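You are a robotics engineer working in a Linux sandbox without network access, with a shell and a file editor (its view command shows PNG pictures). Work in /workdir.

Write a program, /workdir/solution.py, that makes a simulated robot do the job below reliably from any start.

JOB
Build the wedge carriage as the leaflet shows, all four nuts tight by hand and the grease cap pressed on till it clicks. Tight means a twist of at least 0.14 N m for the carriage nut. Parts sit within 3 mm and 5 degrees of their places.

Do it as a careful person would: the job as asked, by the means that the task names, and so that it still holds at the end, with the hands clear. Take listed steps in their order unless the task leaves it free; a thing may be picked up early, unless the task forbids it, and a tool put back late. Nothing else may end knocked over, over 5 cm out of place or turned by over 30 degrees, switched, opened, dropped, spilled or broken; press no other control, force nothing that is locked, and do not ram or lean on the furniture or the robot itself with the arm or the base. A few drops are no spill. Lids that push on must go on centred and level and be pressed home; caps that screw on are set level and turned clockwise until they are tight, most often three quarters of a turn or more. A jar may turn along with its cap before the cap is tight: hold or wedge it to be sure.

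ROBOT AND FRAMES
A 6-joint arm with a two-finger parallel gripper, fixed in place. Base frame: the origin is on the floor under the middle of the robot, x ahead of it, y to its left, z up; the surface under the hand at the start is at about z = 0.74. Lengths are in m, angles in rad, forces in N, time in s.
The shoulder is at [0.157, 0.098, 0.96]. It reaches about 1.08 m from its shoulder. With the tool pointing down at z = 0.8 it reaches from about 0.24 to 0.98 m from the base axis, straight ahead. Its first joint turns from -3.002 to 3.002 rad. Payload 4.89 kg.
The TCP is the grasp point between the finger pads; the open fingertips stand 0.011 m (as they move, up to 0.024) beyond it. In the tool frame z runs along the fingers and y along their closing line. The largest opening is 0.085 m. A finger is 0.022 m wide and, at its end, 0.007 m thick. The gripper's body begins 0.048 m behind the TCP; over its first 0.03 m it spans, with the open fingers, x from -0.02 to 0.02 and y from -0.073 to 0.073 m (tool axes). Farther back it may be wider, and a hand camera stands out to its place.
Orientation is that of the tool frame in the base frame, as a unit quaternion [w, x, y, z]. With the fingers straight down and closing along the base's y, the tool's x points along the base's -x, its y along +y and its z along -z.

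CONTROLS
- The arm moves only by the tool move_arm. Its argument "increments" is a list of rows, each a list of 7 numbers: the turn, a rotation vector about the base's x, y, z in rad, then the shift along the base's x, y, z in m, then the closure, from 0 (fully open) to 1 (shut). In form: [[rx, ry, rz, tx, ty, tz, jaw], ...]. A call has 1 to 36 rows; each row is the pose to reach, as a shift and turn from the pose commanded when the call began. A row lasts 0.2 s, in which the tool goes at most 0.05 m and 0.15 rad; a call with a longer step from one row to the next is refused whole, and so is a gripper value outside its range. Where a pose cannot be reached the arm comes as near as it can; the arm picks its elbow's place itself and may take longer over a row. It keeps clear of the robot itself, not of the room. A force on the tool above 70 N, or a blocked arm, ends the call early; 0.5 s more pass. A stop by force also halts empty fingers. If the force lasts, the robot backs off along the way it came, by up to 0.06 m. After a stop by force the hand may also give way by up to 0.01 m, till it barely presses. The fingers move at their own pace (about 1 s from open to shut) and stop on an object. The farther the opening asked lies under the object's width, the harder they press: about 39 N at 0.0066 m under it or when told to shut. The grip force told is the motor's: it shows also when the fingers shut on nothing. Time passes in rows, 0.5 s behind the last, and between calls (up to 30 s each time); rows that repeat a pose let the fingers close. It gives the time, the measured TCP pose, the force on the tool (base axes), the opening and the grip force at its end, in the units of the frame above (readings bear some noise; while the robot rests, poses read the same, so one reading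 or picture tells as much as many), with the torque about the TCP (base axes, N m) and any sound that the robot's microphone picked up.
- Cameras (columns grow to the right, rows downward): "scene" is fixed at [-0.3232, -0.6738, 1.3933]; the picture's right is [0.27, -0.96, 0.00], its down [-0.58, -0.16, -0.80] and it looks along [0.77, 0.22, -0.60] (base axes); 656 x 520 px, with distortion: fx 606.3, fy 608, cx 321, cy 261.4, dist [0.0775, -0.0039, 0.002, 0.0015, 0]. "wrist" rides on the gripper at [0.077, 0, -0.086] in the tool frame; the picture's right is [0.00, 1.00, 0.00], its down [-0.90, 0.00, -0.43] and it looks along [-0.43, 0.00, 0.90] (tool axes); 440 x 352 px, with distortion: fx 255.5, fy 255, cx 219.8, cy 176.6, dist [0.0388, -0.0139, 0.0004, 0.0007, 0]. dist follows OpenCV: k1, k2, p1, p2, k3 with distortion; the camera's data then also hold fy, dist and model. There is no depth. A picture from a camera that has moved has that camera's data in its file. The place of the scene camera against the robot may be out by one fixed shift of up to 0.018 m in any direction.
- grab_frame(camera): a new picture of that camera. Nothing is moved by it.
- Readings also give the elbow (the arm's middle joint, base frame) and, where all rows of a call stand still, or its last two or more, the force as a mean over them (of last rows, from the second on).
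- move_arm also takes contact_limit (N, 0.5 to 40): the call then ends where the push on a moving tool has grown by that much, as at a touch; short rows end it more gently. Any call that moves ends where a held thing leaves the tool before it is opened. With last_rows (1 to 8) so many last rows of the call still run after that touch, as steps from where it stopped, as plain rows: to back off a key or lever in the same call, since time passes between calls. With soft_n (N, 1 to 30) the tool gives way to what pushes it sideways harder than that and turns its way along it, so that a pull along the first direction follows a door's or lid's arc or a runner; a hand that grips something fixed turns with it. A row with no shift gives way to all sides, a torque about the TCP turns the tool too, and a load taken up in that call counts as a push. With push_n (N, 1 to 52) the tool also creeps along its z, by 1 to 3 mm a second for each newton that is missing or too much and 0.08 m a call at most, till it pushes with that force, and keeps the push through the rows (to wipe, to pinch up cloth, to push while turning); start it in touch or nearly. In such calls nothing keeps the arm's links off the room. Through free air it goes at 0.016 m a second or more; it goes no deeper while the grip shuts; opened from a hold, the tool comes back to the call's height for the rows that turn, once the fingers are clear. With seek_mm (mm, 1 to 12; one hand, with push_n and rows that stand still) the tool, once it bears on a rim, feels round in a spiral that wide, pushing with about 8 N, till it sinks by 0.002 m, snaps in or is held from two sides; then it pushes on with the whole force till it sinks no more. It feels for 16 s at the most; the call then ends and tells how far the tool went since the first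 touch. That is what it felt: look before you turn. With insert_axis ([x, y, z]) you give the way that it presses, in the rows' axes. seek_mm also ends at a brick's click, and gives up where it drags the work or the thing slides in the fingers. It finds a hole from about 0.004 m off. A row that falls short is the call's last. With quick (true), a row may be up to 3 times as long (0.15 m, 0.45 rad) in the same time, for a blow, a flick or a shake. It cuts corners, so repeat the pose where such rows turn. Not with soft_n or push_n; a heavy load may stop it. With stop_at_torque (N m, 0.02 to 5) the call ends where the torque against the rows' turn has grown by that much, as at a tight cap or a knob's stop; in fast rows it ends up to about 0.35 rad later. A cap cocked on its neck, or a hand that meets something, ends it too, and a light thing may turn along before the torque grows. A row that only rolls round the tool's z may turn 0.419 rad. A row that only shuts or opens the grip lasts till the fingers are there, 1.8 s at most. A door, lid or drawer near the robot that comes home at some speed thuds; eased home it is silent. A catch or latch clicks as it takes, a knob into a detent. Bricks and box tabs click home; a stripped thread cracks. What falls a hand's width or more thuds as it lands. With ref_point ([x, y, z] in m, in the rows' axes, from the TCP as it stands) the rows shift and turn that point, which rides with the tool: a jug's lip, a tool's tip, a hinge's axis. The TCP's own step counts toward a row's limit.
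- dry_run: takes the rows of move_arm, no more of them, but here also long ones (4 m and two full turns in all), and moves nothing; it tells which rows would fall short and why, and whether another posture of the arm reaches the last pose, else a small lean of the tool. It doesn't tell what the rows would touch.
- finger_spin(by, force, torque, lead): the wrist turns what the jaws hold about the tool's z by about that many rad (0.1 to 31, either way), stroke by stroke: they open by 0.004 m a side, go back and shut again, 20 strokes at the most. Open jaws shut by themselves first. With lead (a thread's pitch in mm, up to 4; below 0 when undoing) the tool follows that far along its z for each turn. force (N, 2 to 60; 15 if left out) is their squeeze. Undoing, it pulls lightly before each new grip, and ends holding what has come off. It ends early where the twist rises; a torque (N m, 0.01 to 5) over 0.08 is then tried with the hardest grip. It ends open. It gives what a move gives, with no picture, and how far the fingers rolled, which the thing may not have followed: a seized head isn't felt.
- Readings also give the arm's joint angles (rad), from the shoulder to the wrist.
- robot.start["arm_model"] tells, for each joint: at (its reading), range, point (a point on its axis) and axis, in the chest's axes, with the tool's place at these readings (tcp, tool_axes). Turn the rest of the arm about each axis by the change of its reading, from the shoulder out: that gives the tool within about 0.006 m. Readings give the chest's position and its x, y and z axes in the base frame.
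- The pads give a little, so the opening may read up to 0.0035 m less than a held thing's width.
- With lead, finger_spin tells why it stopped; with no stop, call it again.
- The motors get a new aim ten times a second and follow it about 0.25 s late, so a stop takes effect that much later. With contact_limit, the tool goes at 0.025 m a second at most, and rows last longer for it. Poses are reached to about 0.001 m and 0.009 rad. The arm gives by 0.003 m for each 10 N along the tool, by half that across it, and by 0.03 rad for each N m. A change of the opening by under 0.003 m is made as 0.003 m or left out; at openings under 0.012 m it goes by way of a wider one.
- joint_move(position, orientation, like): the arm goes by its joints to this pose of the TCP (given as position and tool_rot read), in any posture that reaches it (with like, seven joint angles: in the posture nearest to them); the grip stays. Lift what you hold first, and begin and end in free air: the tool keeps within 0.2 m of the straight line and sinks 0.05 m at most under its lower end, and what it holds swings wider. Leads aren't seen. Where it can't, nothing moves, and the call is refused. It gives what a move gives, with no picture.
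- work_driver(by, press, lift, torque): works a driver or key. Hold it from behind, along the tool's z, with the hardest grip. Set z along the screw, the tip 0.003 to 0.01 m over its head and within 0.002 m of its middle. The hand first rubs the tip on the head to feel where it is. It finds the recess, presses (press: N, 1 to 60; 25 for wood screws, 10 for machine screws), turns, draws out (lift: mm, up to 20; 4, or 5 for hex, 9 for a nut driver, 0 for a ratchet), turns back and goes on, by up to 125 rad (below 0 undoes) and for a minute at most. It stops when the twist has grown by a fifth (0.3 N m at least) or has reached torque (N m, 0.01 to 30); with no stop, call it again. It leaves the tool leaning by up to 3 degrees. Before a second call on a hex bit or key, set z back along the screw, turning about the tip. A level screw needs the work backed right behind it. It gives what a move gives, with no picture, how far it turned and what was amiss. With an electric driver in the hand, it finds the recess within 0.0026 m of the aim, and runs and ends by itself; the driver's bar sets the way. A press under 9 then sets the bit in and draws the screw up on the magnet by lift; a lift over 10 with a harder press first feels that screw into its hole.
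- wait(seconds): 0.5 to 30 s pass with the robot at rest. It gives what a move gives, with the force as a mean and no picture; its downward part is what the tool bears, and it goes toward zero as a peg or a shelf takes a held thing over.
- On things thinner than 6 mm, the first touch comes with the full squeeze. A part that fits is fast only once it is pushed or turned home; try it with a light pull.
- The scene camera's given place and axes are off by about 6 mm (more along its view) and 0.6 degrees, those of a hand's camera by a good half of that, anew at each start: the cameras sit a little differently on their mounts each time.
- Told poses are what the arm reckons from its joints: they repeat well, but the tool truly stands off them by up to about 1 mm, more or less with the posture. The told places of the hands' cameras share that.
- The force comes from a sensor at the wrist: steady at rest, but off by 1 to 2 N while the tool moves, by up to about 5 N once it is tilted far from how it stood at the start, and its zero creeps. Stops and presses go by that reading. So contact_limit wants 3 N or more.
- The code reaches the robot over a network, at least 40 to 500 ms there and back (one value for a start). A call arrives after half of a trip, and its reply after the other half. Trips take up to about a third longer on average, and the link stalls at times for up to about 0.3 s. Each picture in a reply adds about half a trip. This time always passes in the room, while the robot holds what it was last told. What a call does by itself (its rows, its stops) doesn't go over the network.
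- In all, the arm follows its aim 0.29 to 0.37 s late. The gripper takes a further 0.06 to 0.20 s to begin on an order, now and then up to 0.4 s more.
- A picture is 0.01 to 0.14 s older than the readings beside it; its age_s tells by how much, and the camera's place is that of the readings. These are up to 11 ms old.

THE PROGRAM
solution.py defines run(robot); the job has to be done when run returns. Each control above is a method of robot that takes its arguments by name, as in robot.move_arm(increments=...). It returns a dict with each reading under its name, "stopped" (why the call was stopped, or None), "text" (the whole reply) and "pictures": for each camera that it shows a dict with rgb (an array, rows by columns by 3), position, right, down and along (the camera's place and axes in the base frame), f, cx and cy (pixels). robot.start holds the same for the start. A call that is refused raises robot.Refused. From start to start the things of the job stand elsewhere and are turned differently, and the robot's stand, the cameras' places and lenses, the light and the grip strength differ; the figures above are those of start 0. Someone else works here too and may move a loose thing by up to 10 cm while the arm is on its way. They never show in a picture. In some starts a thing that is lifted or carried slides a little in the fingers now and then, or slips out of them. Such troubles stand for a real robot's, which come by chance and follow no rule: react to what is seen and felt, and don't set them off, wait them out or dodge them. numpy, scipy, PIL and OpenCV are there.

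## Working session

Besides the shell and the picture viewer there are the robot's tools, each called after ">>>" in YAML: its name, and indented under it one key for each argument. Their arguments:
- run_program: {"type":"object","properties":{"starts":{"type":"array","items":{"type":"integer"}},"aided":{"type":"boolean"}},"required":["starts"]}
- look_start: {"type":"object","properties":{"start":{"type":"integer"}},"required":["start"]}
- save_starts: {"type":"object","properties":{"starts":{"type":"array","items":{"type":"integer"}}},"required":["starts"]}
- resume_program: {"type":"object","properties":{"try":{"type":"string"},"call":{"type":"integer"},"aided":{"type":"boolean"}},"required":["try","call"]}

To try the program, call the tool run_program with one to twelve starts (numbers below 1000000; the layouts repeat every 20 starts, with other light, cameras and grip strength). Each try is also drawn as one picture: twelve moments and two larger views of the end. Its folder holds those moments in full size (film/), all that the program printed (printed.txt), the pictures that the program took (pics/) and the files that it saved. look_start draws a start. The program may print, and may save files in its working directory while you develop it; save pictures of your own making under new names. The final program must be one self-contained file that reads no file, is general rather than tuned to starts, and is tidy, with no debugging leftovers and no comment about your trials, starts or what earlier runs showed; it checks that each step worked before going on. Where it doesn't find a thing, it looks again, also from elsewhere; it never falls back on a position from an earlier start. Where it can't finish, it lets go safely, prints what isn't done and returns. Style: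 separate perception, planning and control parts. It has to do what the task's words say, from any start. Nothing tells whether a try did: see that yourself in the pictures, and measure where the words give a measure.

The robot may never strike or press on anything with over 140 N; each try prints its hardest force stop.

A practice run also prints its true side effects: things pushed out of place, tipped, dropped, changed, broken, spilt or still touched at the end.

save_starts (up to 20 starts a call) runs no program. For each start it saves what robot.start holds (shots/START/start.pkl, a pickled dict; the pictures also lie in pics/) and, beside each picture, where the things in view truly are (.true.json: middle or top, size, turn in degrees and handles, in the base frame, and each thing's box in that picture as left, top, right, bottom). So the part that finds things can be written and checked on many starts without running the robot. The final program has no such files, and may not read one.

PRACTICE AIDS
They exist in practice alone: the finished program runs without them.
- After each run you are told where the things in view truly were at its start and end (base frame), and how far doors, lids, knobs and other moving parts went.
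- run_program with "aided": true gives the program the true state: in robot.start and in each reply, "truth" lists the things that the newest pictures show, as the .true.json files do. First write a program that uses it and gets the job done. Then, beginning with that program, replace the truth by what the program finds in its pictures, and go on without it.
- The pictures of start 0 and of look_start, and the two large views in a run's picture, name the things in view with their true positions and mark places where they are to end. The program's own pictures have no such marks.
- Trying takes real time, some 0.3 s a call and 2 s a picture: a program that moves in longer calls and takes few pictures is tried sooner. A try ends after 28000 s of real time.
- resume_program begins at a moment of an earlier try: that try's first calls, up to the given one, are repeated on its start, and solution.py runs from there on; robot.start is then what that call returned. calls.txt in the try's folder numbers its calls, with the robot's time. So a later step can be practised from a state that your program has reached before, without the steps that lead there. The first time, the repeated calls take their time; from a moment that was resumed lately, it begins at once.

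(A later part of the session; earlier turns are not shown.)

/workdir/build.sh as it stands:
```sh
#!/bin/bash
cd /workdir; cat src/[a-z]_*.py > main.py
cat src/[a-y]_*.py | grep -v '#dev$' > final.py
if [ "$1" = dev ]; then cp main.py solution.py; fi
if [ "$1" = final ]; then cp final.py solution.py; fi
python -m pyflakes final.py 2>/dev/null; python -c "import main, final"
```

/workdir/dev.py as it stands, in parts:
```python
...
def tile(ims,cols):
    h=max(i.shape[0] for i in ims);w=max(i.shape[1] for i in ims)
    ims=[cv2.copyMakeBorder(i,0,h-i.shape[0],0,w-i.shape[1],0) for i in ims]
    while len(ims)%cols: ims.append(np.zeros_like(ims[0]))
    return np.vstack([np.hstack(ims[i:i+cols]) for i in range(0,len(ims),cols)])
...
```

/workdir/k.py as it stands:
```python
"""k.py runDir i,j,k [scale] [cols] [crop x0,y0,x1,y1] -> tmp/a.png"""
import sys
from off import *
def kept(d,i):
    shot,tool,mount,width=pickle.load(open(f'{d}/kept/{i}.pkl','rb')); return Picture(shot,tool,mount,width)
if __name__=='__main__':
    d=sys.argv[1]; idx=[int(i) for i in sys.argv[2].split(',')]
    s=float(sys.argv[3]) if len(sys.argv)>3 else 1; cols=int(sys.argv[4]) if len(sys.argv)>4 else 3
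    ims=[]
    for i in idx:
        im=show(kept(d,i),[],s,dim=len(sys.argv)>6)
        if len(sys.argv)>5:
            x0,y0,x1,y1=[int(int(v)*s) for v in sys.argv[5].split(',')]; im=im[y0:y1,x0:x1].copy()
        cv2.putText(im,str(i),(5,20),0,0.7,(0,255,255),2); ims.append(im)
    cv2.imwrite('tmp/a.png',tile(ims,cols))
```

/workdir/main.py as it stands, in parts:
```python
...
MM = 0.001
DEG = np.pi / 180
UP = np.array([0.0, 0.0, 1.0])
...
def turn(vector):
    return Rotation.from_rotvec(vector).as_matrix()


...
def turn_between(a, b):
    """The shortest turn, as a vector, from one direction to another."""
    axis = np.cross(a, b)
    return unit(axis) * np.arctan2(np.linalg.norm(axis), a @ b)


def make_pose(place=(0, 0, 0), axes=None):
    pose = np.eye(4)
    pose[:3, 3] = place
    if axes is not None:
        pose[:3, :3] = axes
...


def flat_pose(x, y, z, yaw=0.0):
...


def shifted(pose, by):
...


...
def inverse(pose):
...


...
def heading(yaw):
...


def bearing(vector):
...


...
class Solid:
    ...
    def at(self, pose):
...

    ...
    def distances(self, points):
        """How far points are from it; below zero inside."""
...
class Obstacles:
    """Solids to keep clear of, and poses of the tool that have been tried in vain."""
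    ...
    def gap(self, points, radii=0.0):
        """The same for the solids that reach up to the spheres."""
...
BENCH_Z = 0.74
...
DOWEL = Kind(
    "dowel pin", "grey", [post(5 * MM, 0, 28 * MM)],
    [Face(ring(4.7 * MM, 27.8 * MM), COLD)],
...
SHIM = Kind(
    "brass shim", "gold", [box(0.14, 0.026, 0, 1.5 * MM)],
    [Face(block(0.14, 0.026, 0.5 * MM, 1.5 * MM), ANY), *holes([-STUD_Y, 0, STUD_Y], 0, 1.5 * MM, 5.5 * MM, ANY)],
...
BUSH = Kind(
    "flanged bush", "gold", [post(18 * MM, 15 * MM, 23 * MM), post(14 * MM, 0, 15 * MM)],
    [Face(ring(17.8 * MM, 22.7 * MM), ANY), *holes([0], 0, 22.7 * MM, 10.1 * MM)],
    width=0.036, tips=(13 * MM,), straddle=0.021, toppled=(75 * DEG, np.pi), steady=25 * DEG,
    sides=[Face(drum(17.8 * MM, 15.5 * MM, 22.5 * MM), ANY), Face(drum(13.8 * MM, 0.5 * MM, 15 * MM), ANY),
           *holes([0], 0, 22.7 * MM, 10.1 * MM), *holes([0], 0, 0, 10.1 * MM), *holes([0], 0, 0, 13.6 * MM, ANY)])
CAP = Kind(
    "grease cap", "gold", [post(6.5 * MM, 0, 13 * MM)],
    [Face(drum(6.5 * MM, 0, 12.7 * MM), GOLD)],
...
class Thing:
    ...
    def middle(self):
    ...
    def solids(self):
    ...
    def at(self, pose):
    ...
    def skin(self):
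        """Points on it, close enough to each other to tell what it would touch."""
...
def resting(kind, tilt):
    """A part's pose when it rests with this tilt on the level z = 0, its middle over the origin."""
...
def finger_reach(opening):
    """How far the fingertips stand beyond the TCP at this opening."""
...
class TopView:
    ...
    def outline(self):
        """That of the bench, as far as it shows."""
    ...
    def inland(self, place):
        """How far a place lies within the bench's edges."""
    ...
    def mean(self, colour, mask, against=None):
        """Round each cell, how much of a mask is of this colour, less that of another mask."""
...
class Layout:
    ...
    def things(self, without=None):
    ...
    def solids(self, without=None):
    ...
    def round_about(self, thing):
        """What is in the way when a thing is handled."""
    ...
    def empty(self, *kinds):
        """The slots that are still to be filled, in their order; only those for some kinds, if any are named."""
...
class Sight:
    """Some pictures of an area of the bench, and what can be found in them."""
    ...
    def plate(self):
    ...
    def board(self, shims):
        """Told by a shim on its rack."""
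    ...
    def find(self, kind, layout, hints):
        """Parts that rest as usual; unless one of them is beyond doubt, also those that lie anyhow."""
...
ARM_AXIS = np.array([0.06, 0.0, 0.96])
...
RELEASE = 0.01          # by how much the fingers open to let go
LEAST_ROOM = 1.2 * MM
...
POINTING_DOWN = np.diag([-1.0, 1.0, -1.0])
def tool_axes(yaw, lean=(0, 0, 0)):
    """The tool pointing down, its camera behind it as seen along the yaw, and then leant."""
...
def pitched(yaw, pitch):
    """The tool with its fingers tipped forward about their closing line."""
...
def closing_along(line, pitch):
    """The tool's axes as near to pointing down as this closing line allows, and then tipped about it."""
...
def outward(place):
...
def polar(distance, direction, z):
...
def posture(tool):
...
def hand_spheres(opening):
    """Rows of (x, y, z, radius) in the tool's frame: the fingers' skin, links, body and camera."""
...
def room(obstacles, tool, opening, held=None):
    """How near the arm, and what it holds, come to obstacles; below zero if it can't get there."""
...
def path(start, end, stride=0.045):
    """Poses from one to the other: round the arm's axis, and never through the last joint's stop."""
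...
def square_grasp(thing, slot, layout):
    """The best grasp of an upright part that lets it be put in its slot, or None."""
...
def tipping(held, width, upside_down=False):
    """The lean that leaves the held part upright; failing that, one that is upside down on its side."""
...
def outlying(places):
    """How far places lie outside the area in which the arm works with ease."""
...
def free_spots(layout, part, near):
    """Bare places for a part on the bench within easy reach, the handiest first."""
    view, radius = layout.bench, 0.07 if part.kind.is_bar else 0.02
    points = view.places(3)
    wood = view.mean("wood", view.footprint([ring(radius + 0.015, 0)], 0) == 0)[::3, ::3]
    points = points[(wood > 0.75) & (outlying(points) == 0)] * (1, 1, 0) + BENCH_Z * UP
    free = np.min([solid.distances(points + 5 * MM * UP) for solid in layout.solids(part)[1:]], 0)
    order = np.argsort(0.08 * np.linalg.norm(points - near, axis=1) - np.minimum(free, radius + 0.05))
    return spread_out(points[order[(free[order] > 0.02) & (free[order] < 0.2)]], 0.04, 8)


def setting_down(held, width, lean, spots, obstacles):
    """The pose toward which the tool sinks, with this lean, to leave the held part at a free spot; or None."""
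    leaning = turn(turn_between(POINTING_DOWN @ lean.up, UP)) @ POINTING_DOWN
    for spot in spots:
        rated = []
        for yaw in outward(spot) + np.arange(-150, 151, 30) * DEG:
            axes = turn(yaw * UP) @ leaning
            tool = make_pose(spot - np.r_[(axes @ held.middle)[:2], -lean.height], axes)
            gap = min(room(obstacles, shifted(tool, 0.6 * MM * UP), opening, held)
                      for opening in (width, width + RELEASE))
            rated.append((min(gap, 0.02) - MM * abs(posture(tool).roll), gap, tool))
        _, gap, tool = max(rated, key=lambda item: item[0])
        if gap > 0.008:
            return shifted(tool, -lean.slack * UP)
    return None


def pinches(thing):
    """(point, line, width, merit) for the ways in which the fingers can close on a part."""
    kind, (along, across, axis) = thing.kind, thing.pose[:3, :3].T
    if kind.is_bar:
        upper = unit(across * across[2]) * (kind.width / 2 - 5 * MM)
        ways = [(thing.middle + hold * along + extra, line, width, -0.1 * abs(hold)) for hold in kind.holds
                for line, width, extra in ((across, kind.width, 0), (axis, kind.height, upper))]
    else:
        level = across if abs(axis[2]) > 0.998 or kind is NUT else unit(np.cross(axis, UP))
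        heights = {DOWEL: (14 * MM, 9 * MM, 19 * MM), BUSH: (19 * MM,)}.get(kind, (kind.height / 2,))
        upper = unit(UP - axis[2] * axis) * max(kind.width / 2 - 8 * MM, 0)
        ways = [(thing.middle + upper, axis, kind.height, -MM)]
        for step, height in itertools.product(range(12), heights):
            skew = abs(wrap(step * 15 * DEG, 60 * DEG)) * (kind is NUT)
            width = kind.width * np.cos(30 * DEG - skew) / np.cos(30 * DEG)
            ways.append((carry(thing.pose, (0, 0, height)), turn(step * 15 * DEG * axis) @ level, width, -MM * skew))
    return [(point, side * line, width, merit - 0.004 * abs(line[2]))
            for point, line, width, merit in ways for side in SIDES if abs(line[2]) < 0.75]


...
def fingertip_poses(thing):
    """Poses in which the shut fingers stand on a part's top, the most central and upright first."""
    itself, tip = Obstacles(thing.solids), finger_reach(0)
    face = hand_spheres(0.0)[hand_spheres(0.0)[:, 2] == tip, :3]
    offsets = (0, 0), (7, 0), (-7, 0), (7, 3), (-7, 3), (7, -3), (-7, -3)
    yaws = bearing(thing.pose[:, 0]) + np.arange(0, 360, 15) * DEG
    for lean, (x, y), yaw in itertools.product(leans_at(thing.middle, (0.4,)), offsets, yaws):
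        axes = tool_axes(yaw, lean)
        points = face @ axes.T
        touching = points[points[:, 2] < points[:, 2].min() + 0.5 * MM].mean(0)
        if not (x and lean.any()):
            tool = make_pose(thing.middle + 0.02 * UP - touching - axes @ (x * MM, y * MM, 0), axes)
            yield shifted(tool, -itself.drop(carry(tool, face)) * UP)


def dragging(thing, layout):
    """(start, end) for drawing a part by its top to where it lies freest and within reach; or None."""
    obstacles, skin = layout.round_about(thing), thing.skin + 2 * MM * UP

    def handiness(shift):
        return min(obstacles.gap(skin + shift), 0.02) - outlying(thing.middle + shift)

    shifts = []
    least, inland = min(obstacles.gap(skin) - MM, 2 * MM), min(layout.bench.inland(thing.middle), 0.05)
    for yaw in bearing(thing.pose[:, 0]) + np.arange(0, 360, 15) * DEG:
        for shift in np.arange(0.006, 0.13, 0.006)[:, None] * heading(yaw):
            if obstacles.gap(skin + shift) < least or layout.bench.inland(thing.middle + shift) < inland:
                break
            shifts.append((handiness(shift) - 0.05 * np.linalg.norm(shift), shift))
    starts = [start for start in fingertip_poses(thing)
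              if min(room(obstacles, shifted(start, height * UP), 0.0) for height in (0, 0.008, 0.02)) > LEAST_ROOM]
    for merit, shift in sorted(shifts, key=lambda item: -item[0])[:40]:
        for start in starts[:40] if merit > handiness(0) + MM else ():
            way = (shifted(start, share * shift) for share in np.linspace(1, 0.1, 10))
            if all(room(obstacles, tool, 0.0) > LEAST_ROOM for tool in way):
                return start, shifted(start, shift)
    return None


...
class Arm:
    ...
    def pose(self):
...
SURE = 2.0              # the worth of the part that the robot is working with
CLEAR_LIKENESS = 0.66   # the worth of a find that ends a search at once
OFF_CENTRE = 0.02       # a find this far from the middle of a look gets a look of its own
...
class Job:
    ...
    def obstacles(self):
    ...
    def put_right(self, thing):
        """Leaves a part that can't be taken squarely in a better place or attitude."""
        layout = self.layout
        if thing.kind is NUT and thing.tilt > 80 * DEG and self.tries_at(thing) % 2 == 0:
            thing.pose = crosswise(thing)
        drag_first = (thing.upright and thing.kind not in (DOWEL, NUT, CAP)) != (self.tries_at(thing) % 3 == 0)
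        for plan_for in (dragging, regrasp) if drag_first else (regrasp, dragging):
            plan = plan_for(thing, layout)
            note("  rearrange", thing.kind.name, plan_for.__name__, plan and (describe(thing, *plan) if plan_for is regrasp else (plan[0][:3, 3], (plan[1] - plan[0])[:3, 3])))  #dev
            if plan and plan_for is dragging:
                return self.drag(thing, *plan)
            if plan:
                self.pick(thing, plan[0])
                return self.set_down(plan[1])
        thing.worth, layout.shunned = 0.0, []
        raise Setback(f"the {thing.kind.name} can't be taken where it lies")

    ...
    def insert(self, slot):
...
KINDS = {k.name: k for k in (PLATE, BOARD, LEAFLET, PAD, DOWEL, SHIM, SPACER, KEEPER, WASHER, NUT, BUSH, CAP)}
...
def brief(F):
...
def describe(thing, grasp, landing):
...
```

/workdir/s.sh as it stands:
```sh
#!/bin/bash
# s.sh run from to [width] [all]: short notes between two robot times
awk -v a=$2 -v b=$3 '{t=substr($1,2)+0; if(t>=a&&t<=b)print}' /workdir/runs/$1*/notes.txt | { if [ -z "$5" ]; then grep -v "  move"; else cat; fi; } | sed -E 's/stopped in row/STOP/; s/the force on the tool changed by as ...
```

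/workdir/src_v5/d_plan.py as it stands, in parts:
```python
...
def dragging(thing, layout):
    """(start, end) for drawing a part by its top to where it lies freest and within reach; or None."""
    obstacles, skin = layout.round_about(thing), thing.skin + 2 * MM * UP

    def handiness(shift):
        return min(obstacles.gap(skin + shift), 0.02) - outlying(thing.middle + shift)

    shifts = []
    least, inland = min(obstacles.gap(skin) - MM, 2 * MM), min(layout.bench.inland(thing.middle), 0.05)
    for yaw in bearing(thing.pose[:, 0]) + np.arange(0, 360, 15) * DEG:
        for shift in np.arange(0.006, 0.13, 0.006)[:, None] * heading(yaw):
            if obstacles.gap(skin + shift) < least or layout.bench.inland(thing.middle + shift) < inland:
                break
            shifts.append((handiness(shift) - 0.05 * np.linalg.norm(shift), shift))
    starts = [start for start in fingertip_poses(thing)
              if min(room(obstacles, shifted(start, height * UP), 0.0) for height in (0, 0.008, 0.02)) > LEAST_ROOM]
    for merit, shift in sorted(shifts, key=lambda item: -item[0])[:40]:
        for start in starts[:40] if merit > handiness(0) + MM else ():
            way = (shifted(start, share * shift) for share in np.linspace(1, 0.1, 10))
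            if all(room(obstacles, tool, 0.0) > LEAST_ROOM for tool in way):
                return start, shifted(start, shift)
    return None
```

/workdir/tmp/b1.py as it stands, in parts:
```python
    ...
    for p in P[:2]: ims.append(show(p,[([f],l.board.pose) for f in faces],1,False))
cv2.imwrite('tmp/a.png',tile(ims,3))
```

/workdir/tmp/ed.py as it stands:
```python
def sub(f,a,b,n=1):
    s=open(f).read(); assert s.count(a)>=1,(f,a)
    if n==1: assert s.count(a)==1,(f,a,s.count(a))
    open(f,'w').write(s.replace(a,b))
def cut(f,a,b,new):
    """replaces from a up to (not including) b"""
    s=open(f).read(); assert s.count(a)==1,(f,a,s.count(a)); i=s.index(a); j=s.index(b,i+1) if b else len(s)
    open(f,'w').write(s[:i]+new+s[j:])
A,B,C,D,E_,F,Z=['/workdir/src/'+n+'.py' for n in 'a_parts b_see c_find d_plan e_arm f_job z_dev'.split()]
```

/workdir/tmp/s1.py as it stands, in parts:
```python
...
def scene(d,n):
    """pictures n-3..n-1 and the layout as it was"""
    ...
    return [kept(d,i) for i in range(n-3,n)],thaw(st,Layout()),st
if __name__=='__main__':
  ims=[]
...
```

```bash
cd /workdir && cat > tmp/r1.py <<'E'
from s1 import *
def case(run,n,name,at):
    P,l,st=scene(glob.glob('runs/'+run)[0],n); kind=KINDS[name]
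    f=f'tmp/case_{run}_{n}.pkl'
    if not os.path.exists(f):
        t=Sight(P,np.array([*at,0.745]),0.11 if kind.is_bar else 0.055,0.0007).find(kind,l,[])[0]; pickle.dump((t.pose,t.worth),open(f,'wb'))
    t=Thing(kind,*pickle.load(open(f,'rb'))); l.loose.append(t); return t,l
CASES=dict(dowel=('030_start426',212,'dowel pin',(.499,-.67)),cap=('030_start436',527,'grease cap',(.091,-.81)),
  shim0=('030_start429',88,'brass shim',(.622,-.378)),shim=('030_start429',91,'brass shim',(.611,-.357)),washer=('030_start426',495,'washer',(.327,-.587)))
if __name__=='__main__':
  for key in sys.argv[1:]:
    t,l=case(*CASES[key]); slot=l.empty(t.kind)[0]; print(key,brief([t]))
    for step in range(5):
        t0=time.time()
        if square_grasp(t,slot,l): print('  square grasp'); break
        order=(dragging,regrasp) if t.upright else (regrasp,dragging)
        for f in order:
            plan=f(t,l)
            if plan: break
        if not plan: print('  stuck',round(time.time()-t0,1)); break
        if f is dragging:
            l.shunned.append(plan[0]); t.pose=shifted(t.pose,(plan[1]-plan[0])[:3,3]); print('  drag',np.round((plan[1]-plan[0])[:3,3],3),'lean',round(np.arccos(-plan[0][2,2])/DEG),round(time.time()-t0,1),'s')
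        else:
            print('  regrasp',describe(t,*plan),round(time.time()-t0,1),'s'); l.shunned+=[plan[0].tool,plan[1]]
            t.pose=plan[1]@inverse(plan[0].tool)@t.pose; up=t.tilt<t.kind.steady+.02 or t.kind.reversible and t.tilt>np.pi-t.kind.steady-.02
            tilt=0 if up else 90*DEG if t.kind is not BUSH else 75*DEG
            t.pose=flat_pose(*t.middle[:2],BENCH_Z,bearing(t.pose[:,2]))@resting(t.kind,tilt)
E
python tmp/r1.py dowel cap shim0 shim washer; cat > tmp/r2.py <<'E'
from r1 import *
t,l=case(*CASES['washer']); o=l.round_about(t); skin=t.skin+2*MM*UP
print('gap',o.gap(skin), [round(min(s.distances(skin).min() for s in th.solids)*1000,1) for th in (l.plate,l.board)])
R=[(min(room(o,shifted(s,h*UP),0.0) for h in (0,.008,.02)),s) for s in fingertip_poses(t)]
R.sort(key=lambda r:-r[0]); print([round(r[0]*1000,1) for r in R[:10]])
for yaw in np.arange(0,360,15):
    n=0
    for d in np.arange(.006,.13,.006):
        if o.gap(skin+d*heading(yaw*DEG+bearing(t.pose[:,0])))<min(o.gap(skin)-MM,2*MM): break
        n=d
    print(round(n*1000),end=' ')
E
python tmp/r2.py
```

```text
dowel 0.70@90(0.4992,-0.6700,0.7450)
  regrasp w10 open24 lean0 roll0 mid[12.  0. 21.] -> lean0 roll0 tilt90 low-1.2 at[ 0.506 -0.68 ] 1.7 s
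  regrasp w10 open24 lean0 roll0 mid[ 5.  0. 21.] -> lean0 roll0 tilt90 low-1.2 at[ 0.502 -0.674] 1.7 s
  regrasp w10 open24 lean0 roll0 mid[-1.  0. 21.] -> lean0 roll0 tilt90 low-1.2 at[ 0.498 -0.669] 1.6 s
  regrasp w10 open24 lean0 roll0 mid[-7. -0. 21.] -> lean0 roll0 tilt90 low-1.2 at[ 0.495 -0.664] 1.6 s
  regrasp w10 open24 lean20 roll0 mid[-3. -0. 23.] -> lean0 roll0 tilt110 low-4.0 at[ 0.497 -0.667] 1.8 s
cap 0.91@90(0.0919,-0.8102,0.7465)
  regrasp w13 open27 lean0 roll0 mid[ 4. -0. 19.] -> lean0 roll0 tilt90 low-0.7 at[ 0.092 -0.813] 0.4 s
  regrasp w13 open27 lean0 roll0 mid[-4. -0. 19.] -> lean0 roll0 tilt90 low-0.7 at[ 0.092 -0.805] 0.4 s
  regrasp w13 open27 lean0 roll0 mid[-4. -0. 19.] -> lean0 roll0 tilt90 low-0.7 at[ 0.094 -0.806] 0.4 s
  regrasp w13 open27 lean0 roll0 mid[ 4.  0. 19.] -> lean0 roll0 tilt90 low-0.7 at[ 0.09  -0.813] 0.4 s
  regrasp w13 open27 lean0 roll-0 mid[-4.  0. 19.] -> lean0 roll0 tilt90 low-0.7 at[ 0.09  -0.806] 0.4 s
shim0 0.95@0(0.6224,-0.3782,0.7408)
  drag [-0.012  0.021  0.   ] lean 0 0.3 s
  stuck 0.6
shim 0.98@0(0.6111,-0.3578,0.7408)
  stuck 0.6
washer 0.63@0(0.3271,-0.5879,0.7420)
  stuck 4.8
gap 0.0008048939118725923 [np.float64(1.0), np.float64(0.8)]
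[np.float64(-0.2), np.float64(-0.2), np.float64(-0.3), np.float64(-0.3), np.float64(-1.0), np.float64(-1.0), np.float64(-1.0), np.float64(-1.0), np.float64(-1.1), np.float64(-1.5)]
0 0 0 0 0 0 0 0 0 6 0 0 0 0 0 0 0 0 0 0 0 90 18 0 
```

```bash
cd /workdir && cat > tmp/r2.py <<'E'
from r1 import *
t,l=case(*CASES['washer']); o=l.round_about(t)
itself, tip = Obstacles(t.solids), finger_reach(0)
face = hand_spheres(0.0)[hand_spheres(0.0)[:, 2] == tip, :3]
for size in (0,0.1,0.2,0.4):
  R=[]
  for way in np.arange(0,360,45) if size else [0]:
   for (x,y) in ((0,0),(3,0),(-3,0),(0,5),(0,-5),(0,10),(0,-10)):
    for yaw in np.arange(0,360,5 if not size else 15):
        axes=tool_axes(yaw*DEG,size*heading(way*DEG)); points=face@axes.T
        touching = points[points[:, 2] < points[:, 2].min() + 0.5 * MM].mean(0)
        tool=make_pose(t.middle+2*MM*UP-touching-axes@(x*MM,y*MM,0),axes)
        R.append((round(room(o,tool,0.0)*1000,1),int(way),x,y,int(yaw)))
  print(size,sorted(R,reverse=True)[:6])
print(bearing(l.plate.pose[:,0])/DEG,bearing(l.board.pose[:,0])/DEG,bearing(t.pose[:,0])/DEG)
E
python tmp/r2.py | sed 's/np.float64//g'
```

```text
0 [((1.4), 0, 0, 10, 45), ((1.4), 0, 0, -10, 225), ((0.9), 0, 0, 10, 50), ((0.9), 0, 0, -10, 230), ((0.6), 0, 0, 5, 40), ((0.6), 0, 0, -5, 220)]
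0.1 [((1.8), 225, 0, 10, 45), ((1.8), 225, 0, -10, 225), ((1.2), 45, 0, 10, 45), ((1.2), 45, 0, -10, 225), ((0.7), 225, 0, 5, 45), ((0.7), 225, 0, -5, 225)]
0.2 [((1.6), 225, 0, 10, 45), ((1.6), 225, 0, -10, 225), ((1.2), 270, 0, 5, 330), ((1.2), 270, 0, -5, 150), ((1.2), 45, 0, 10, 45), ((1.2), 45, 0, -10, 225)]
0.4 [((1.9), 270, 0, 5, 330), ((1.9), 270, 0, -5, 150), ((1.2), 0, 0, 5, 315), ((1.2), 0, 0, -5, 135), ((1.1), 270, 3, 0, 300), ((1.1), 270, -3, 0, 120)]
-123.84612589061022 -44.38479742484645 0.0
```

```bash
cd /workdir && python - <<'E'
import sys; sys.path.insert(0,'tmp')
from ed import *
sub(F,"CLEAR_LIKENESS = 0.66 ","CLEAR_LIKENESS = 0.62 ")
sub(D,"(free[order] < 0.2)]], 0.04, 8)","(free[order] < 0.2)]], 0.05, 12)")
cut(D,"def setting_down(held","def pinches(thing):",'''def can_be_raised(part, obstacles):
    """Whether the hand has room to lean far over toward the top of a part that lies on its side."""
    for end in (0, np.pi) if part.kind.reversible else (0,):
        toward = bearing(part.pose[:, 2]) + end
        for axes in (pitched(toward, -55 * DEG), pitched(toward + np.pi, 35 * DEG)):
            if room(obstacles, make_pose(part.middle + 0.02 * UP - 0.02 * axes[:, 2], axes), 0.03) > 0.01:
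                return True
    return False


def setting_down(held, width, lean, spots, obstacles):
    """The pose toward which the tool sinks, with this lean, to leave the held part at a free spot; or None.

    A part that isn't left upright goes, if it can, where the next grasp may raise it.
    """
    leaning = turn(turn_between(POINTING_DOWN @ lean.up, UP)) @ POINTING_DOWN
    for choosy, spot in itertools.product((False,) if lean.merit > 0.7 else (True, False), spots):
        rated = []
        for yaw in outward(spot) + np.arange(-150, 151, 30) * DEG:
            axes = turn(yaw * UP) @ leaning
            tool = make_pose(spot - np.r_[(axes @ held.middle)[:2], -lean.height], axes)
            gap = min(room(obstacles, shifted(tool, 0.6 * MM * UP), opening, held)
                      for opening in (width, width + RELEASE))
            if gap > 0.008 and (not choosy or can_be_raised(held.at(tool), obstacles)):
                rated.append((min(gap, 0.02) - MM * abs(posture(tool).roll), tool))
        if rated:
            return shifted(max(rated, key=lambda item: item[0])[1], -lean.slack * UP)
    return None


''')
sub(D,'''    offsets = (0, 0), (7, 0), (-7, 0), (7, 3), (-7, 3), (7, -3), (-7, -3)
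    yaws = bearing(thing.pose[:, 0]) + np.arange(0, 360, 15) * DEG
''','''    offsets = [(0, 0), (7, 0), (-7, 0), (7, 3), (-7, 3), (7, -3), (-7, -3)]
    offsets += [(0, 5), (0, -5), (0, 10), (0, -10)] * (thing.kind.width > 0.02)
    yaws = bearing(thing.pose[:, 0]) + np.r_[0:360:15, 5:360:15, 10:360:15] * DEG
''')
sub(D,'''
    def handiness(shift):
        return min(obstacles.gap(skin + shift), 0.02) - outlying(thing.middle + shift)
''','''    waist = skin[np.linalg.norm(skin - thing.middle, axis=1) < 0.035]

    def handiness(shift):
        return 0.8 * obstacles.gap(waist + shift) + 0.2 * obstacles.gap(skin + shift) - outlying(thing.middle + shift)
''')
sub(D,'''    starts = [start for start in fingertip_poses(thing)
              if min(room(obstacles, shifted(start, height * UP), 0.0) for height in (0, 0.008, 0.02)) > LEAST_ROOM]
''','''    clear = (start for start in fingertip_poses(thing)
             if all(room(obstacles, shifted(start, height * UP), 0.0) > LEAST_ROOM for height in (0, 0.008, 0.02)))
    starts = list(itertools.islice(clear, 60))
''')
sub(D,"for start in starts[:40] if merit","for start in starts if merit")
E
./build.sh; python tmp/r1.py dowel cap shim0 shim washer
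```

```text
dowel 0.70@90(0.4992,-0.6700,0.7450)
  regrasp w10 open24 lean0 roll0 mid[12.  0. 21.] -> lean0 roll0 tilt90 low-1.2 at[ 0.506 -0.68 ] 2.2 s
  regrasp w10 open24 lean0 roll0 mid[ 5.  0. 21.] -> lean0 roll0 tilt90 low-1.2 at[ 0.502 -0.674] 2.1 s
  regrasp w10 open24 lean0 roll0 mid[-1.  0. 21.] -> lean0 roll0 tilt90 low-1.2 at[ 0.498 -0.669] 2.1 s
  regrasp w10 open24 lean0 roll0 mid[-7. -0. 21.] -> lean0 roll0 tilt90 low-1.2 at[ 0.495 -0.664] 2.0 s
  regrasp w10 open24 lean20 roll0 mid[-3. -0. 23.] -> lean0 roll0 tilt110 low-4.0 at[ 0.497 -0.667] 2.3 s
cap 0.91@90(0.0919,-0.8102,0.7465)
  regrasp w13 open27 lean0 roll0 mid[ 4. -0. 19.] -> lean0 roll0 tilt90 low-0.7 at[ 0.089 -0.811] 0.5 s
  regrasp w13 open27 lean0 roll0 mid[-4.  0. 19.] -> lean0 roll0 tilt90 low-0.7 at[ 0.095 -0.807] 0.5 s
  regrasp w13 open27 lean0 roll-0 mid[ 4.  0. 19.] -> lean0 roll0 tilt90 low-0.7 at[ 0.092 -0.813] 0.5 s
  regrasp w13 open27 lean0 roll0 mid[-4.  0. 19.] -> lean0 roll0 tilt90 low-0.7 at[ 0.088 -0.807] 0.5 s
  regrasp w13 open27 lean0 roll0 mid[ 4.  0. 19.] -> lean0 roll0 tilt90 low-0.7 at[ 0.095 -0.811] 0.5 s
shim0 0.95@0(0.6224,-0.3782,0.7408)
  drag [0.003 0.005 0.   ] lean 0 0.2 s
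  stuck 0.4
shim 0.98@0(0.6111,-0.3578,0.7408)
  stuck 0.5
washer 0.63@0(0.3271,-0.5879,0.7420)
  stuck 7.2
```

```bash
cd /workdir && cat > tmp/r3.py <<'E'
from r1 import *
def draw(t,l,spots=()):
    S=900; im=np.full((500,640,3),255,np.uint8); c=t.middle[:2]
    px=lambda p:np.int32(np.c_[320-(np.asarray(p)[...,1]-c[1])*S,250-(np.asarray(p)[...,0]-c[0])*S])
    cv2.polylines(im,[px(l.bench.outline[:,0])],True,(0,120,200))
    for th in l.things():
        for s in th.solids: cv2.polylines(im,[cv2.convexHull(px(s.corners))],True,(0,0,255) if th is t else (0,0,0))
    for i,s in enumerate(spots): cv2.putText(im,str(i),tuple(px([s])[0].tolist()),0,0.4,(0,150,0))
    cv2.circle(im,tuple(px([ARM_AXIS])[0].tolist()),int(.81*S),(255,0,0)); return im
if __name__=='__main__':
  ims=[]
  for key in ('dowel','cap','shim','washer'):
    t,l=case(*CASES[key]); sp=free_spots(l,t,t.middle); ims.append(draw(t,l,sp)); o=l.round_about(t)
    print(key,can_be_raised(t,o),[can_be_raised(Thing(t.kind,shifted(t.pose,(s-t.middle)*(1,1,0))),o) for s in sp])
  cv2.imwrite('tmp/a.png',tile(ims,2))
E
python tmp/r3.py
```

```text
dowel True [True, True, True, True, True, True, True, True, True, True, True, True]
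cap True [True, False, False, False, False, True, True, True, True, True, True, True]
shim False [True, True, True, True, True, True, True, True, True, True, True, True]
washer False [True, True, True, True, True, True, True, True, True, True, False, True]
```

View /workdir/tmp/a.png

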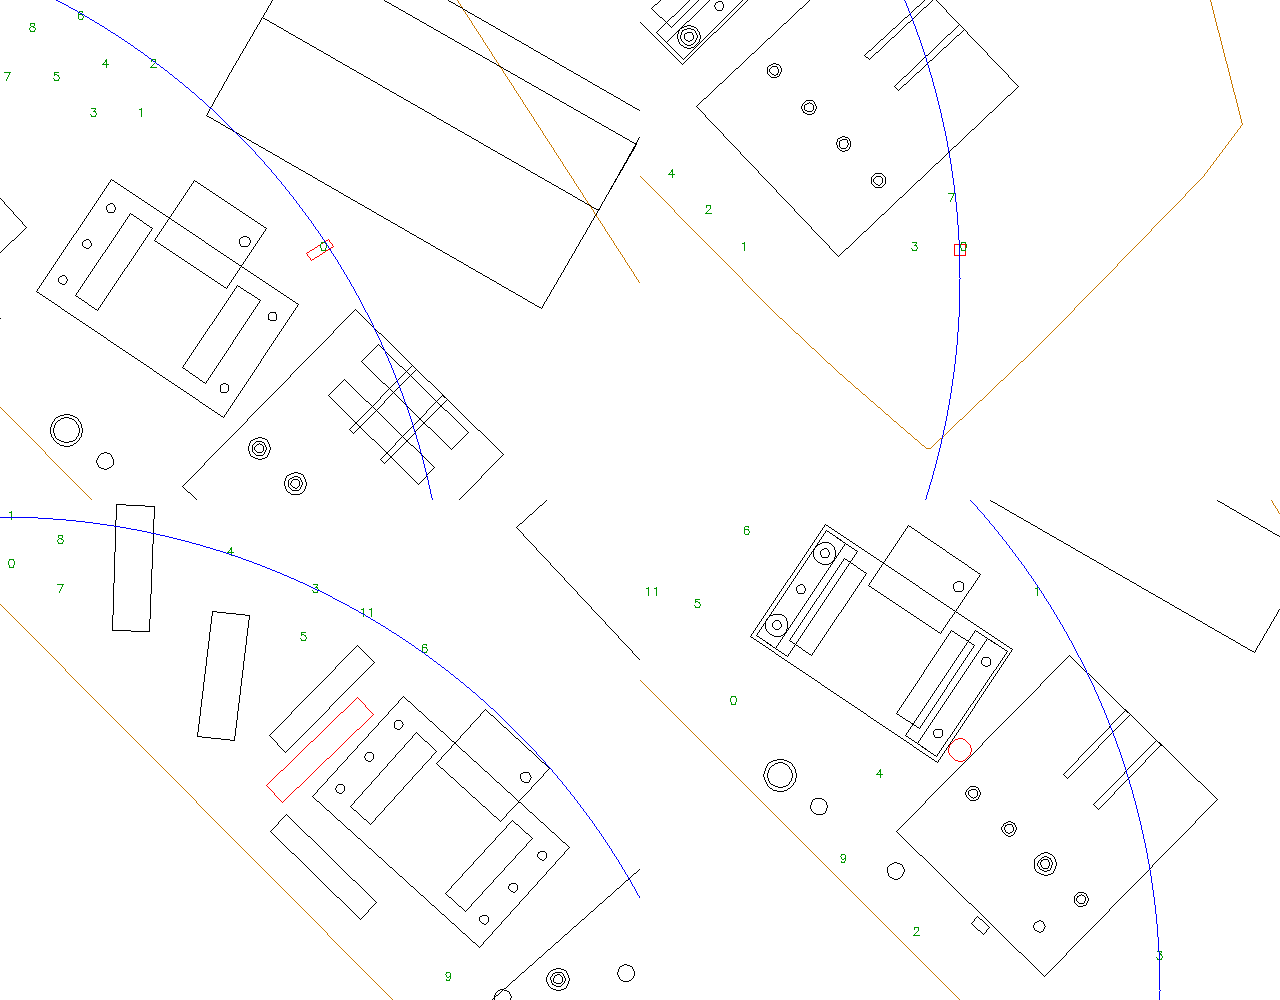

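```bash
cd /workdir && cat > tmp/r4.py <<'E'
from r1 import *
for key in ('dowel','cap'):
    thing,l=case(*CASES[key]); seen={}
    for (point, line, width, merit), pitch in itertools.product(pinches(thing), np.arange(-60, 61, 10) * DEG):
        axes = closing_along(line, pitch)
        for aside, depth in itertools.product((0, -4 * MM, 4 * MM, -7.5 * MM, 7.5 * MM), (MM, 3 * MM, 5 * MM, 9 * MM)) if axes[2, 2] < -0.49 else ():
            tool = make_pose(point - axes @ (aside, 0, finger_reach(width) - depth), axes)
            lean = tipping(thing.at(inverse(tool)), width)
            free=Obstacles(l.solids()[:1])
            if lean.merit>0.7 and room(free,make_pose(tool[:3,3]-(thing.middle-polar(.55,-.6,.745))*(1,1,0),axes),width)>LEAST_ROOM:
                seen.setdefault((round(pitch/DEG),round(np.arcsin(line[2])/DEG),round(width*1000)),[]).append(round(room(l.round_about(thing),tool,width)*1000))
    print(key,{k:max(v) for k,v in seen.items()})
t,l=case(*CASES['shim']); o=l.round_about(t); skin=t.skin+2*MM*UP; waist = skin[np.linalg.norm(skin - t.middle, axis=1) < 0.035]
for yaw in (0,180):
    print([(round(o.gap(skin+s)*1000),round(o.gap(waist+s)*1000),round(l.bench.inland(t.middle+s)*1000)) for d in np.arange(0,.13,.018) for s in [d*heading(bearing(t.pose[:,0])+yaw*DEG)]])
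E
python tmp/r4.py | sed 's/np.float64//g'
```

```text
dowel {(-60, 0, 10): -1000, (-50, 0, 10): -1000, (40, 0, 10): -1}
cap {(-60, 0, 13): -1000}
[(11, 11, 139), (12, 12, 121), (11, 11, 103), (12, 12, 85), (12, 13, 67), (11, 12, 49), (13, 13, 31), (12, 13, 13)]
[(11, 11, 139), (10, 12, 157), (9, 12, 175), (9, 11, 193), (9, 9, 211), (9, 9, 229), (9, 9, 247), (9, 9, 265)]
```

```bash
cd /workdir && python - <<'E'
import sys; sys.path.insert(0,'tmp')
from ed import *
cut(D,"    for end in (0, np.pi) if part.kind.reversible","def setting_down",'''    leans = [pitched(bearing(part.pose[:, 2]) + end, -60 * DEG) for end in (0, np.pi)[:1 + part.kind.reversible]]
    return any(room(obstacles, make_pose(part.middle + 0.015 * UP - 0.02 * axes[:, 2], axes), 0.03) > 0.01
               for axes in leans)


''')
sub(D,"np.arange(0.006, 0.13, 0.006)","np.arange(0.006, 0.2, 0.006)")
sub(D,"np.linspace(1, 0.1, 10))","np.linspace(1, 0.07, 14))")
E
./build.sh; python tmp/r1.py dowel cap shim0 shim; cat > tmp/r2.py <<'E'
from r1 import *
t,l=case(*CASES['washer']); o=l.round_about(t)
R=[([round(room(o,shifted(s,h*UP),0.0)*1000,1) for h in (0,.008,.02)],s) for s in fingertip_poses(t)]
R.sort(key=lambda r:-min(r[0]))
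for r,s in R[:5]: print(r,np.round((s[:3,3]-t.middle)*1000),round(np.arccos(-s[2,2])/DEG),[[round(room(o,shifted(s,d*heading(y*DEG)),0.)*1000,1) for d in (.006,.02,.04,.06)] for y in (315,135)])
E
python tmp/r2.py | sed 's/np.float64//g'
```

```text
dowel 0.70@90(0.4992,-0.6700,0.7450)
  regrasp w10 open24 lean0 roll0 mid[12.  0. 21.] -> lean0 roll0 tilt90 low-1.2 at[ 0.489 -0.677] 2.3 s
  regrasp w10 open24 lean60 roll-0 mid[-5. -0. 28.] -> lean30 roll0 tilt180 low-4.0 at[ 0.489 -0.655] 2.1 s
  square grasp
cap 0.91@90(0.0919,-0.8102,0.7465)
  regrasp w13 open27 lean0 roll0 mid[ 4. -0. 19.] -> lean0 roll0 tilt90 low-0.7 at[ 0.096 -0.809] 0.6 s
  regrasp w13 open27 lean60 roll-0 mid[-7.  0. 23.] -> lean15 roll0 tilt15 low-1.4 at[ 0.091 -0.796] 0.6 s
  square grasp
shim0 0.95@0(0.6224,-0.3782,0.7408)
  drag [0.003 0.005 0.   ] lean 0 0.2 s
  stuck 0.5
shim 0.98@0(0.6111,-0.3578,0.7408)
  stuck 0.5
[(1.4), (2.1), (5.5)] [ 7. -7. 26.] 0 [[(2.0), (1.9), (1.6), (1.4)], [(0.4), (-1.9), (-2.8), (2.7)]]
[(1.4), (2.1), (5.5)] [ 7. -7. 26.] 0 [[(2.0), (1.9), (1.6), (1.4)], [(0.4), (-1.9), (-2.8), (2.7)]]
[(0.9), (2.5), (5.8)] [ 8. -6. 26.] 0 [[(1.9), (2.0), (1.8), (1.6)], [(-0.1), (-2.3), (-3.7), (2.9)]]
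[(0.9), (2.5), (5.8)] [ 8. -6. 26.] 0 [[(1.9), (2.0), (1.8), (1.6)], [(-0.1), (-2.3), (-3.7), (2.9)]]
[(0.6), (1.2), (4.0)] [ 3. -4. 26.] 0 [[(0.7), (0.5), (0.3), (0.1)], [(-0.4), (-2.6), (-1.1), (1.4)]]
```

```bash
cd /workdir && python tmp/r1.py washer; cat > tmp/r4.py <<'E'
from r1 import *
t,l=case(*CASES['shim']); o=l.round_about(t); skin=t.skin+2*MM*UP; waist = skin[np.linalg.norm(skin - t.middle, axis=1) < 0.035]
for yaw in (180,):
    print([(round(o.gap(skin+s)*1000),round(o.gap(waist+s)*1000),round(float(outlying(t.middle+s))*1000)) for d in np.arange(0,.2,.018) for s in [d*heading(bearing(t.pose[:,0])+yaw*DEG)]])
E
python tmp/r4.py | sed 's/np.float64//g'
```

```text
washer 0.63@0(0.3271,-0.5879,0.7420)
  stuck 7.3
[(11, 11, 0), (10, 12, 0), (9, 12, 0), (9, 11, 0), (9, 9, 0), (9, 9, 0), (9, 9, 0), (9, 9, 0), (9, 12, 0), (9, 27, 6), (9, 30, 23), (22, 30, 41)]
```

```bash
cd /workdir && python - <<'E'
import sys; sys.path.insert(0,'tmp')
from ed import *
cut(D,"    shifts = []\n    least, inland","\n\n\n" if False else "    clear = (start",'''    shifts, wanted = [], handiness(0) + 1.5 * MM
    least, inland = min(obstacles.gap(skin) - MM, 2 * MM), min(layout.bench.inland(thing.middle), 0.05)
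    for yaw in bearing(thing.pose[:, 0]) + np.arange(0, 360, 5) * DEG:
        for shift in np.arange(0.006, 0.2, 0.006)[:, None] * heading(yaw):
            if obstacles.gap(skin + shift) < least or layout.bench.inland(thing.middle + shift) < inland:
                break
            if handiness(shift) > wanted:
                shifts.append((handiness(shift) - 0.05 * np.linalg.norm(shift), shift))
''')
cut(D,"    for merit, shift in sorted(shifts","    return None",'''    for (_, shift), start in itertools.product(sorted(shifts, key=lambda item: -item[0])[:80], starts):
        way = (shifted(start, share * shift) for share in np.linspace(1, 0.07, 14))
        if all(room(obstacles, tool, 0.0) > LEAST_ROOM for tool in way):
            return start, shifted(start, shift)
''')
E
./build.sh; python tmp/r1.py shim0 shim washer; sed -n '/^def dragging/,$p' src/d_plan.py
```

```text
shim0 0.95@0(0.6224,-0.3782,0.7408)
  drag [0.003 0.005 0.   ] lean 0 0.3 s
  drag [-0.064  0.079  0.   ] lean 0 0.3 s
  square grasp
shim 0.98@0(0.6111,-0.3578,0.7408)
def dragging(thing, layout):
    """(start, end) for drawing a part by its top to where it lies freest and within reach; or None."""
    obstacles, skin = layout.round_about(thing), thing.skin + 2 * MM * UP
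    waist = skin[np.linalg.norm(skin - thing.middle, axis=1) < 0.035]

    def handiness(shift):
        return 0.8 * obstacles.gap(waist + shift) + 0.2 * obstacles.gap(skin + shift) - outlying(thing.middle + shift)

    shifts, wanted = [], handiness(0) + 1.5 * MM
    least, inland = min(obstacles.gap(skin) - MM, 2 * MM), min(layout.bench.inland(thing.middle), 0.05)
    for yaw in bearing(thing.pose[:, 0]) + np.arange(0, 360, 5) * DEG:
        for shift in np.arange(0.006, 0.2, 0.006)[:, None] * heading(yaw):
            if obstacles.gap(skin + shift) < least or layout.bench.inland(thing.middle + shift) < inland:
                break
            if handiness(shift) > wanted:
                shifts.append((handiness(shift) - 0.05 * np.linalg.norm(shift), shift))
    clear = (start for start in fingertip_poses(thing)
             if all(room(obstacles, shifted(start, height * UP), 0.0) > LEAST_ROOM for height in (0, 0.008, 0.02)))
    starts = list(itertools.islice(clear, 60))
    for (_, shift), start in itertools.product(sorted(shifts, key=lambda item: -item[0])[:80], starts):
        way = (shifted(start, share * shift) for share in np.linspace(1, 0.07, 14))
        if all(room(obstacles, tool, 0.0) > LEAST_ROOM for tool in way):
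            return start, shifted(start, shift)
    return None/workdir/tmp/r1.py:22: RuntimeWarning: invalid value encountered in arccos
  l.shunned.append(plan[0]); t.pose=shifted(t.pose,(plan[1]-plan[0])[:3,3]); print('  drag',np.round((plan[1]-plan[0])[:3,3],3),'lean',round(np.arccos(-plan[0][2,2])/DEG),round(time.time()-t0,1),'s')
Traceback (most recent call last):
  File "/workdir/tmp/r1.py", line 22, in <module>
    l.shunned.append(plan[0]); t.pose=shifted(t.pose,(plan[1]-plan[0])[:3,3]); print('  drag',np.round((plan[1]-plan[0])[:3,3],3),'lean',round(np.arccos(-plan[0][2,2])/DEG),round(time.time()-t0,1),'s')
                                                                                                                                         ~~~~~^^^^^^^^^^^^^^^^^^^^^^^^^^^^^^
ValueError: cannot convert float NaN to integer
```

```bash
cd /workdir && sed -i "s/np.arccos(-plan\[0\]\[2,2\])/np.arccos(min(1,-plan[0][2,2]))/" tmp/r1.py; python tmp/r1.py shim washer; for a in "433 3501 3940" "429 1584 2000" "436 572 1756"; do set -- $a; ./s.sh 030_start$1 $2 $3 230 | grep "rearrange\|SETBACK\|DROP\|0\.06 0" | sed -E 's/(grease cap|dowel pin) //; s/0\.([0-9]{3})[0-9]/.\1/g; s/ open[0-9]+//; s/ mid\[[^]]*\]//; s/ TRUE.*//; s/rearrange //; s/roll-?0 //g' | cut -c1-105 | head -30; echo; done
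```

```text
shim 0.98@0(0.6111,-0.3578,0.7408)
  drag [-0.053  0.065  0.   ] lean 0 0.3 s
  square grasp
washer 0.63@0(0.3271,-0.5879,0.7420)
  drag [ 0.143 -0.1    0.   ] lean 0 2.2 s
  square grasp
[3513s p342] search 0.06 0.95@0(.267,-.701,.746)
[3531s p343] DROP 2.00@0(.338,-.683,.818)
[3531s p343] SETBACK the has slipped out of the fingers 
[3552s p349] search 0.06 0.91@180(.226,-.733,.746)
[3552s p349] regrasp w13 lean60 -> lean15 tilt105 low-1.4 at[ 0.222 -0.727]
[3593s p352] search 0.06 0.97@90(.225,-.737,.746)
[3593s p352] regrasp w13 lean0 -> lean0 tilt90 low-0.7 at[ 0.226 -0.744]
[3629s p355] search 0.06 0.96@90(.224,-.740,.746)
[3629s p355] dragging None
[3629s p355] regrasp w13 lean0 -> lean0 tilt90 low-0.7 at[ 0.223 -0.733]
[3666s p358] search 0.06 0.93@90(.224,-.740,.746)
[3666s p358] regrasp w13 lean0 -> lean0 tilt90 low-0.7 at[ 0.224 -0.744]
[3702s p361] search 0.06 0.95@90(.224,-.740,.746)
[3702s p361] regrasp w13 lean0 -> lean0 tilt90 low-0.7 at[ 0.228 -0.743]
[3737s p364] search 0.06 0.94@89(.225,-.740,.746)
[3737s p364] dragging None
[3737s p364] regrasp w13 lean0 -> lean0 tilt89 low-0.8 at[ 0.226 -0.737]
[3777s p367] search 0.06 0.95@90(.225,-.740,.746)
[3777s p367] regrasp w13 lean0 -> lean0 tilt90 low-0.7 at[ 0.228 -0.738]
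[3814s p370] search 0.06 0.91@91(.224,-.740,.746)
[3836s p376] search 0.06 0.91@91(.224,-.740,.746)
[3836s p376] regrasp w13 lean20 -> lean55 tilt16 low-0.9 at[ 0.241 -0.745]
[3865s p376] SETBACK the couldn't be put right 
[3877s p379] search 0.06 0.98@0(.226,-.740,.746)
[3897s p385] search 0.06 0.94@0(.226,-.740,.746)

[1596s p337] search 0.06 0.94@0(.317,-.856,.760)
[1615s p338] DROP 2.00@20(.488,-.715,.820)
[1615s p338] SETBACK the has slipped out of the fingers 
[1638s p344] search 0.06 0.87@87(.448,-.825,.746) 0.41@34(.445,-.820,.754)
[1638s p344] regrasp w13 lean10 -> lean0 tilt97 low-1.5 at[ 0.139 -0.801]
[1682s p347] search 0.06 0.91@90(.138,-.790,.746)
[1682s p347] regrasp w13 lean0 -> lean0 tilt90 low-0.7 at[ 0.137 -0.797]
[1723s p350] search 0.06 0.91@91(.139,-.793,.746)
[1723s p350] regrasp w13 lean0 -> lean0 tilt91 low-0.8 at[ 0.14 -0.79]
[1762s p353] search 0.06 0.94@87(.138,-.793,.746)
[1762s p353] dragging None
[1762s p353] regrasp w13 lean3 roll-3 -> lean0 tilt90 low-0.7 at[ 0.141 -0.797]
[1801s p356] search 0.06 0.98@90(.138,-.793,.746)
[1801s p356] regrasp w13 lean0 -> lean0 tilt90 low-0.7 at[ 0.135 -0.796]
[1835s p359] search 0.06 0.90@88(.137,-.794,.746)
[1835s p359] regrasp w13 lean20 -> lean55 tilt13 low-0.6 at[ 0.155 -0.792]
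[1878s p362] search 0.06 0.97@0(.141,-.794,.746)
[1897s p363] DROP 2.00@1(.398,-.714,.818)
[1897s p363] SETBACK the has slipped out of the fingers 
[1918s p369] search 0.06 0.92@0(.363,-.735,.760)
[1918s p369] regrasp w13 lean0 -> lean0 tilt0 low-0.7 at[ 0.131 -0.794]
[1953s p372] search 0.06 0.96@0(.138,-.793,.746)

[586s p97] search 0.06 0.83@0(.152,-.529,.754)
[606s p98] DROP 2.00@20(.387,-.534,.827)
[606s p98] SETBACK the has slipped out of the fingers 
[662s p110] search 0.06 0.73@90(.369,-.592,.745)
[662s p110] regrasp None
[662s p110] dragging (array([ .369, -.592, .774]), array([-.011, -0.004 , 0. ]))
[704s p113] search 0.06 0.69@90(.369,-.592,.745)
[734s p119] search 0.06 0.81@90(.369,-.592,.745)
[734s p119] regrasp None
[734s p119] dragging (array([ .369, -.592, .774]), array([-.017, .003, 0. ]))
[776s p122] search 0.06 0.77@90(.369,-.592,.745) 0.40@51(.359,-.589,.752)
[776s p122] dragging (array([ .369, -.592, .774]), array([-.017, .003, 0. ]))
[809s p125] search 0.06 0.68@90(.358,-.590,.745)
[809s p125] regrasp w10 lean0 -> lean0 tilt90 low-1.2 at[ 0.486 -0.664]
[858s p128] search 0.06 0.68@90(.484,-.661,.745)
[858s p128] regrasp w10 lean0 -> lean0 tilt90 low-1.2 at[ 0.49 -0.671]
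[900s p131] search 0.06 0.70@90(.483,-.660,.745)
[900s p131] regrasp w10 lean0 -> lean0 tilt90 low-1.2 at[ 0.482 -0.659]
[941s p134] search 0.06 0.67@90(.483,-.661,.745)
[969s p140] search 0.06 0.69@90(.484,-.661,.745)
[982s p143] dragging None
[982s p143] regrasp w10 lean0 -> lean0 tilt90 low-1.2 at[ 0.477 -0.65 ]
[1024s p146] search 0.06 0.68@90(.484,-.661,.745)
[1051s p152] search 0.06 0.67@90(.484,-.661,.745)
[1160s p181] search 0.06 0.71@90(.484,-.661,.745)
[1185s p187] search 0.06 0.66@90(.483,-.660,.745)
[1199s p190] regrasp w10 lean20 -> lean0 tilt110 low-4.0 at[ 0.482 -0.658]
[1229s p190] SETBACK the couldn't be put right 
[1242s p193] search 0.06 0.70@90(.484,-.661,.745)
[1265s p199] search 0.06 0.70@90(.484,-.661,.745)
```

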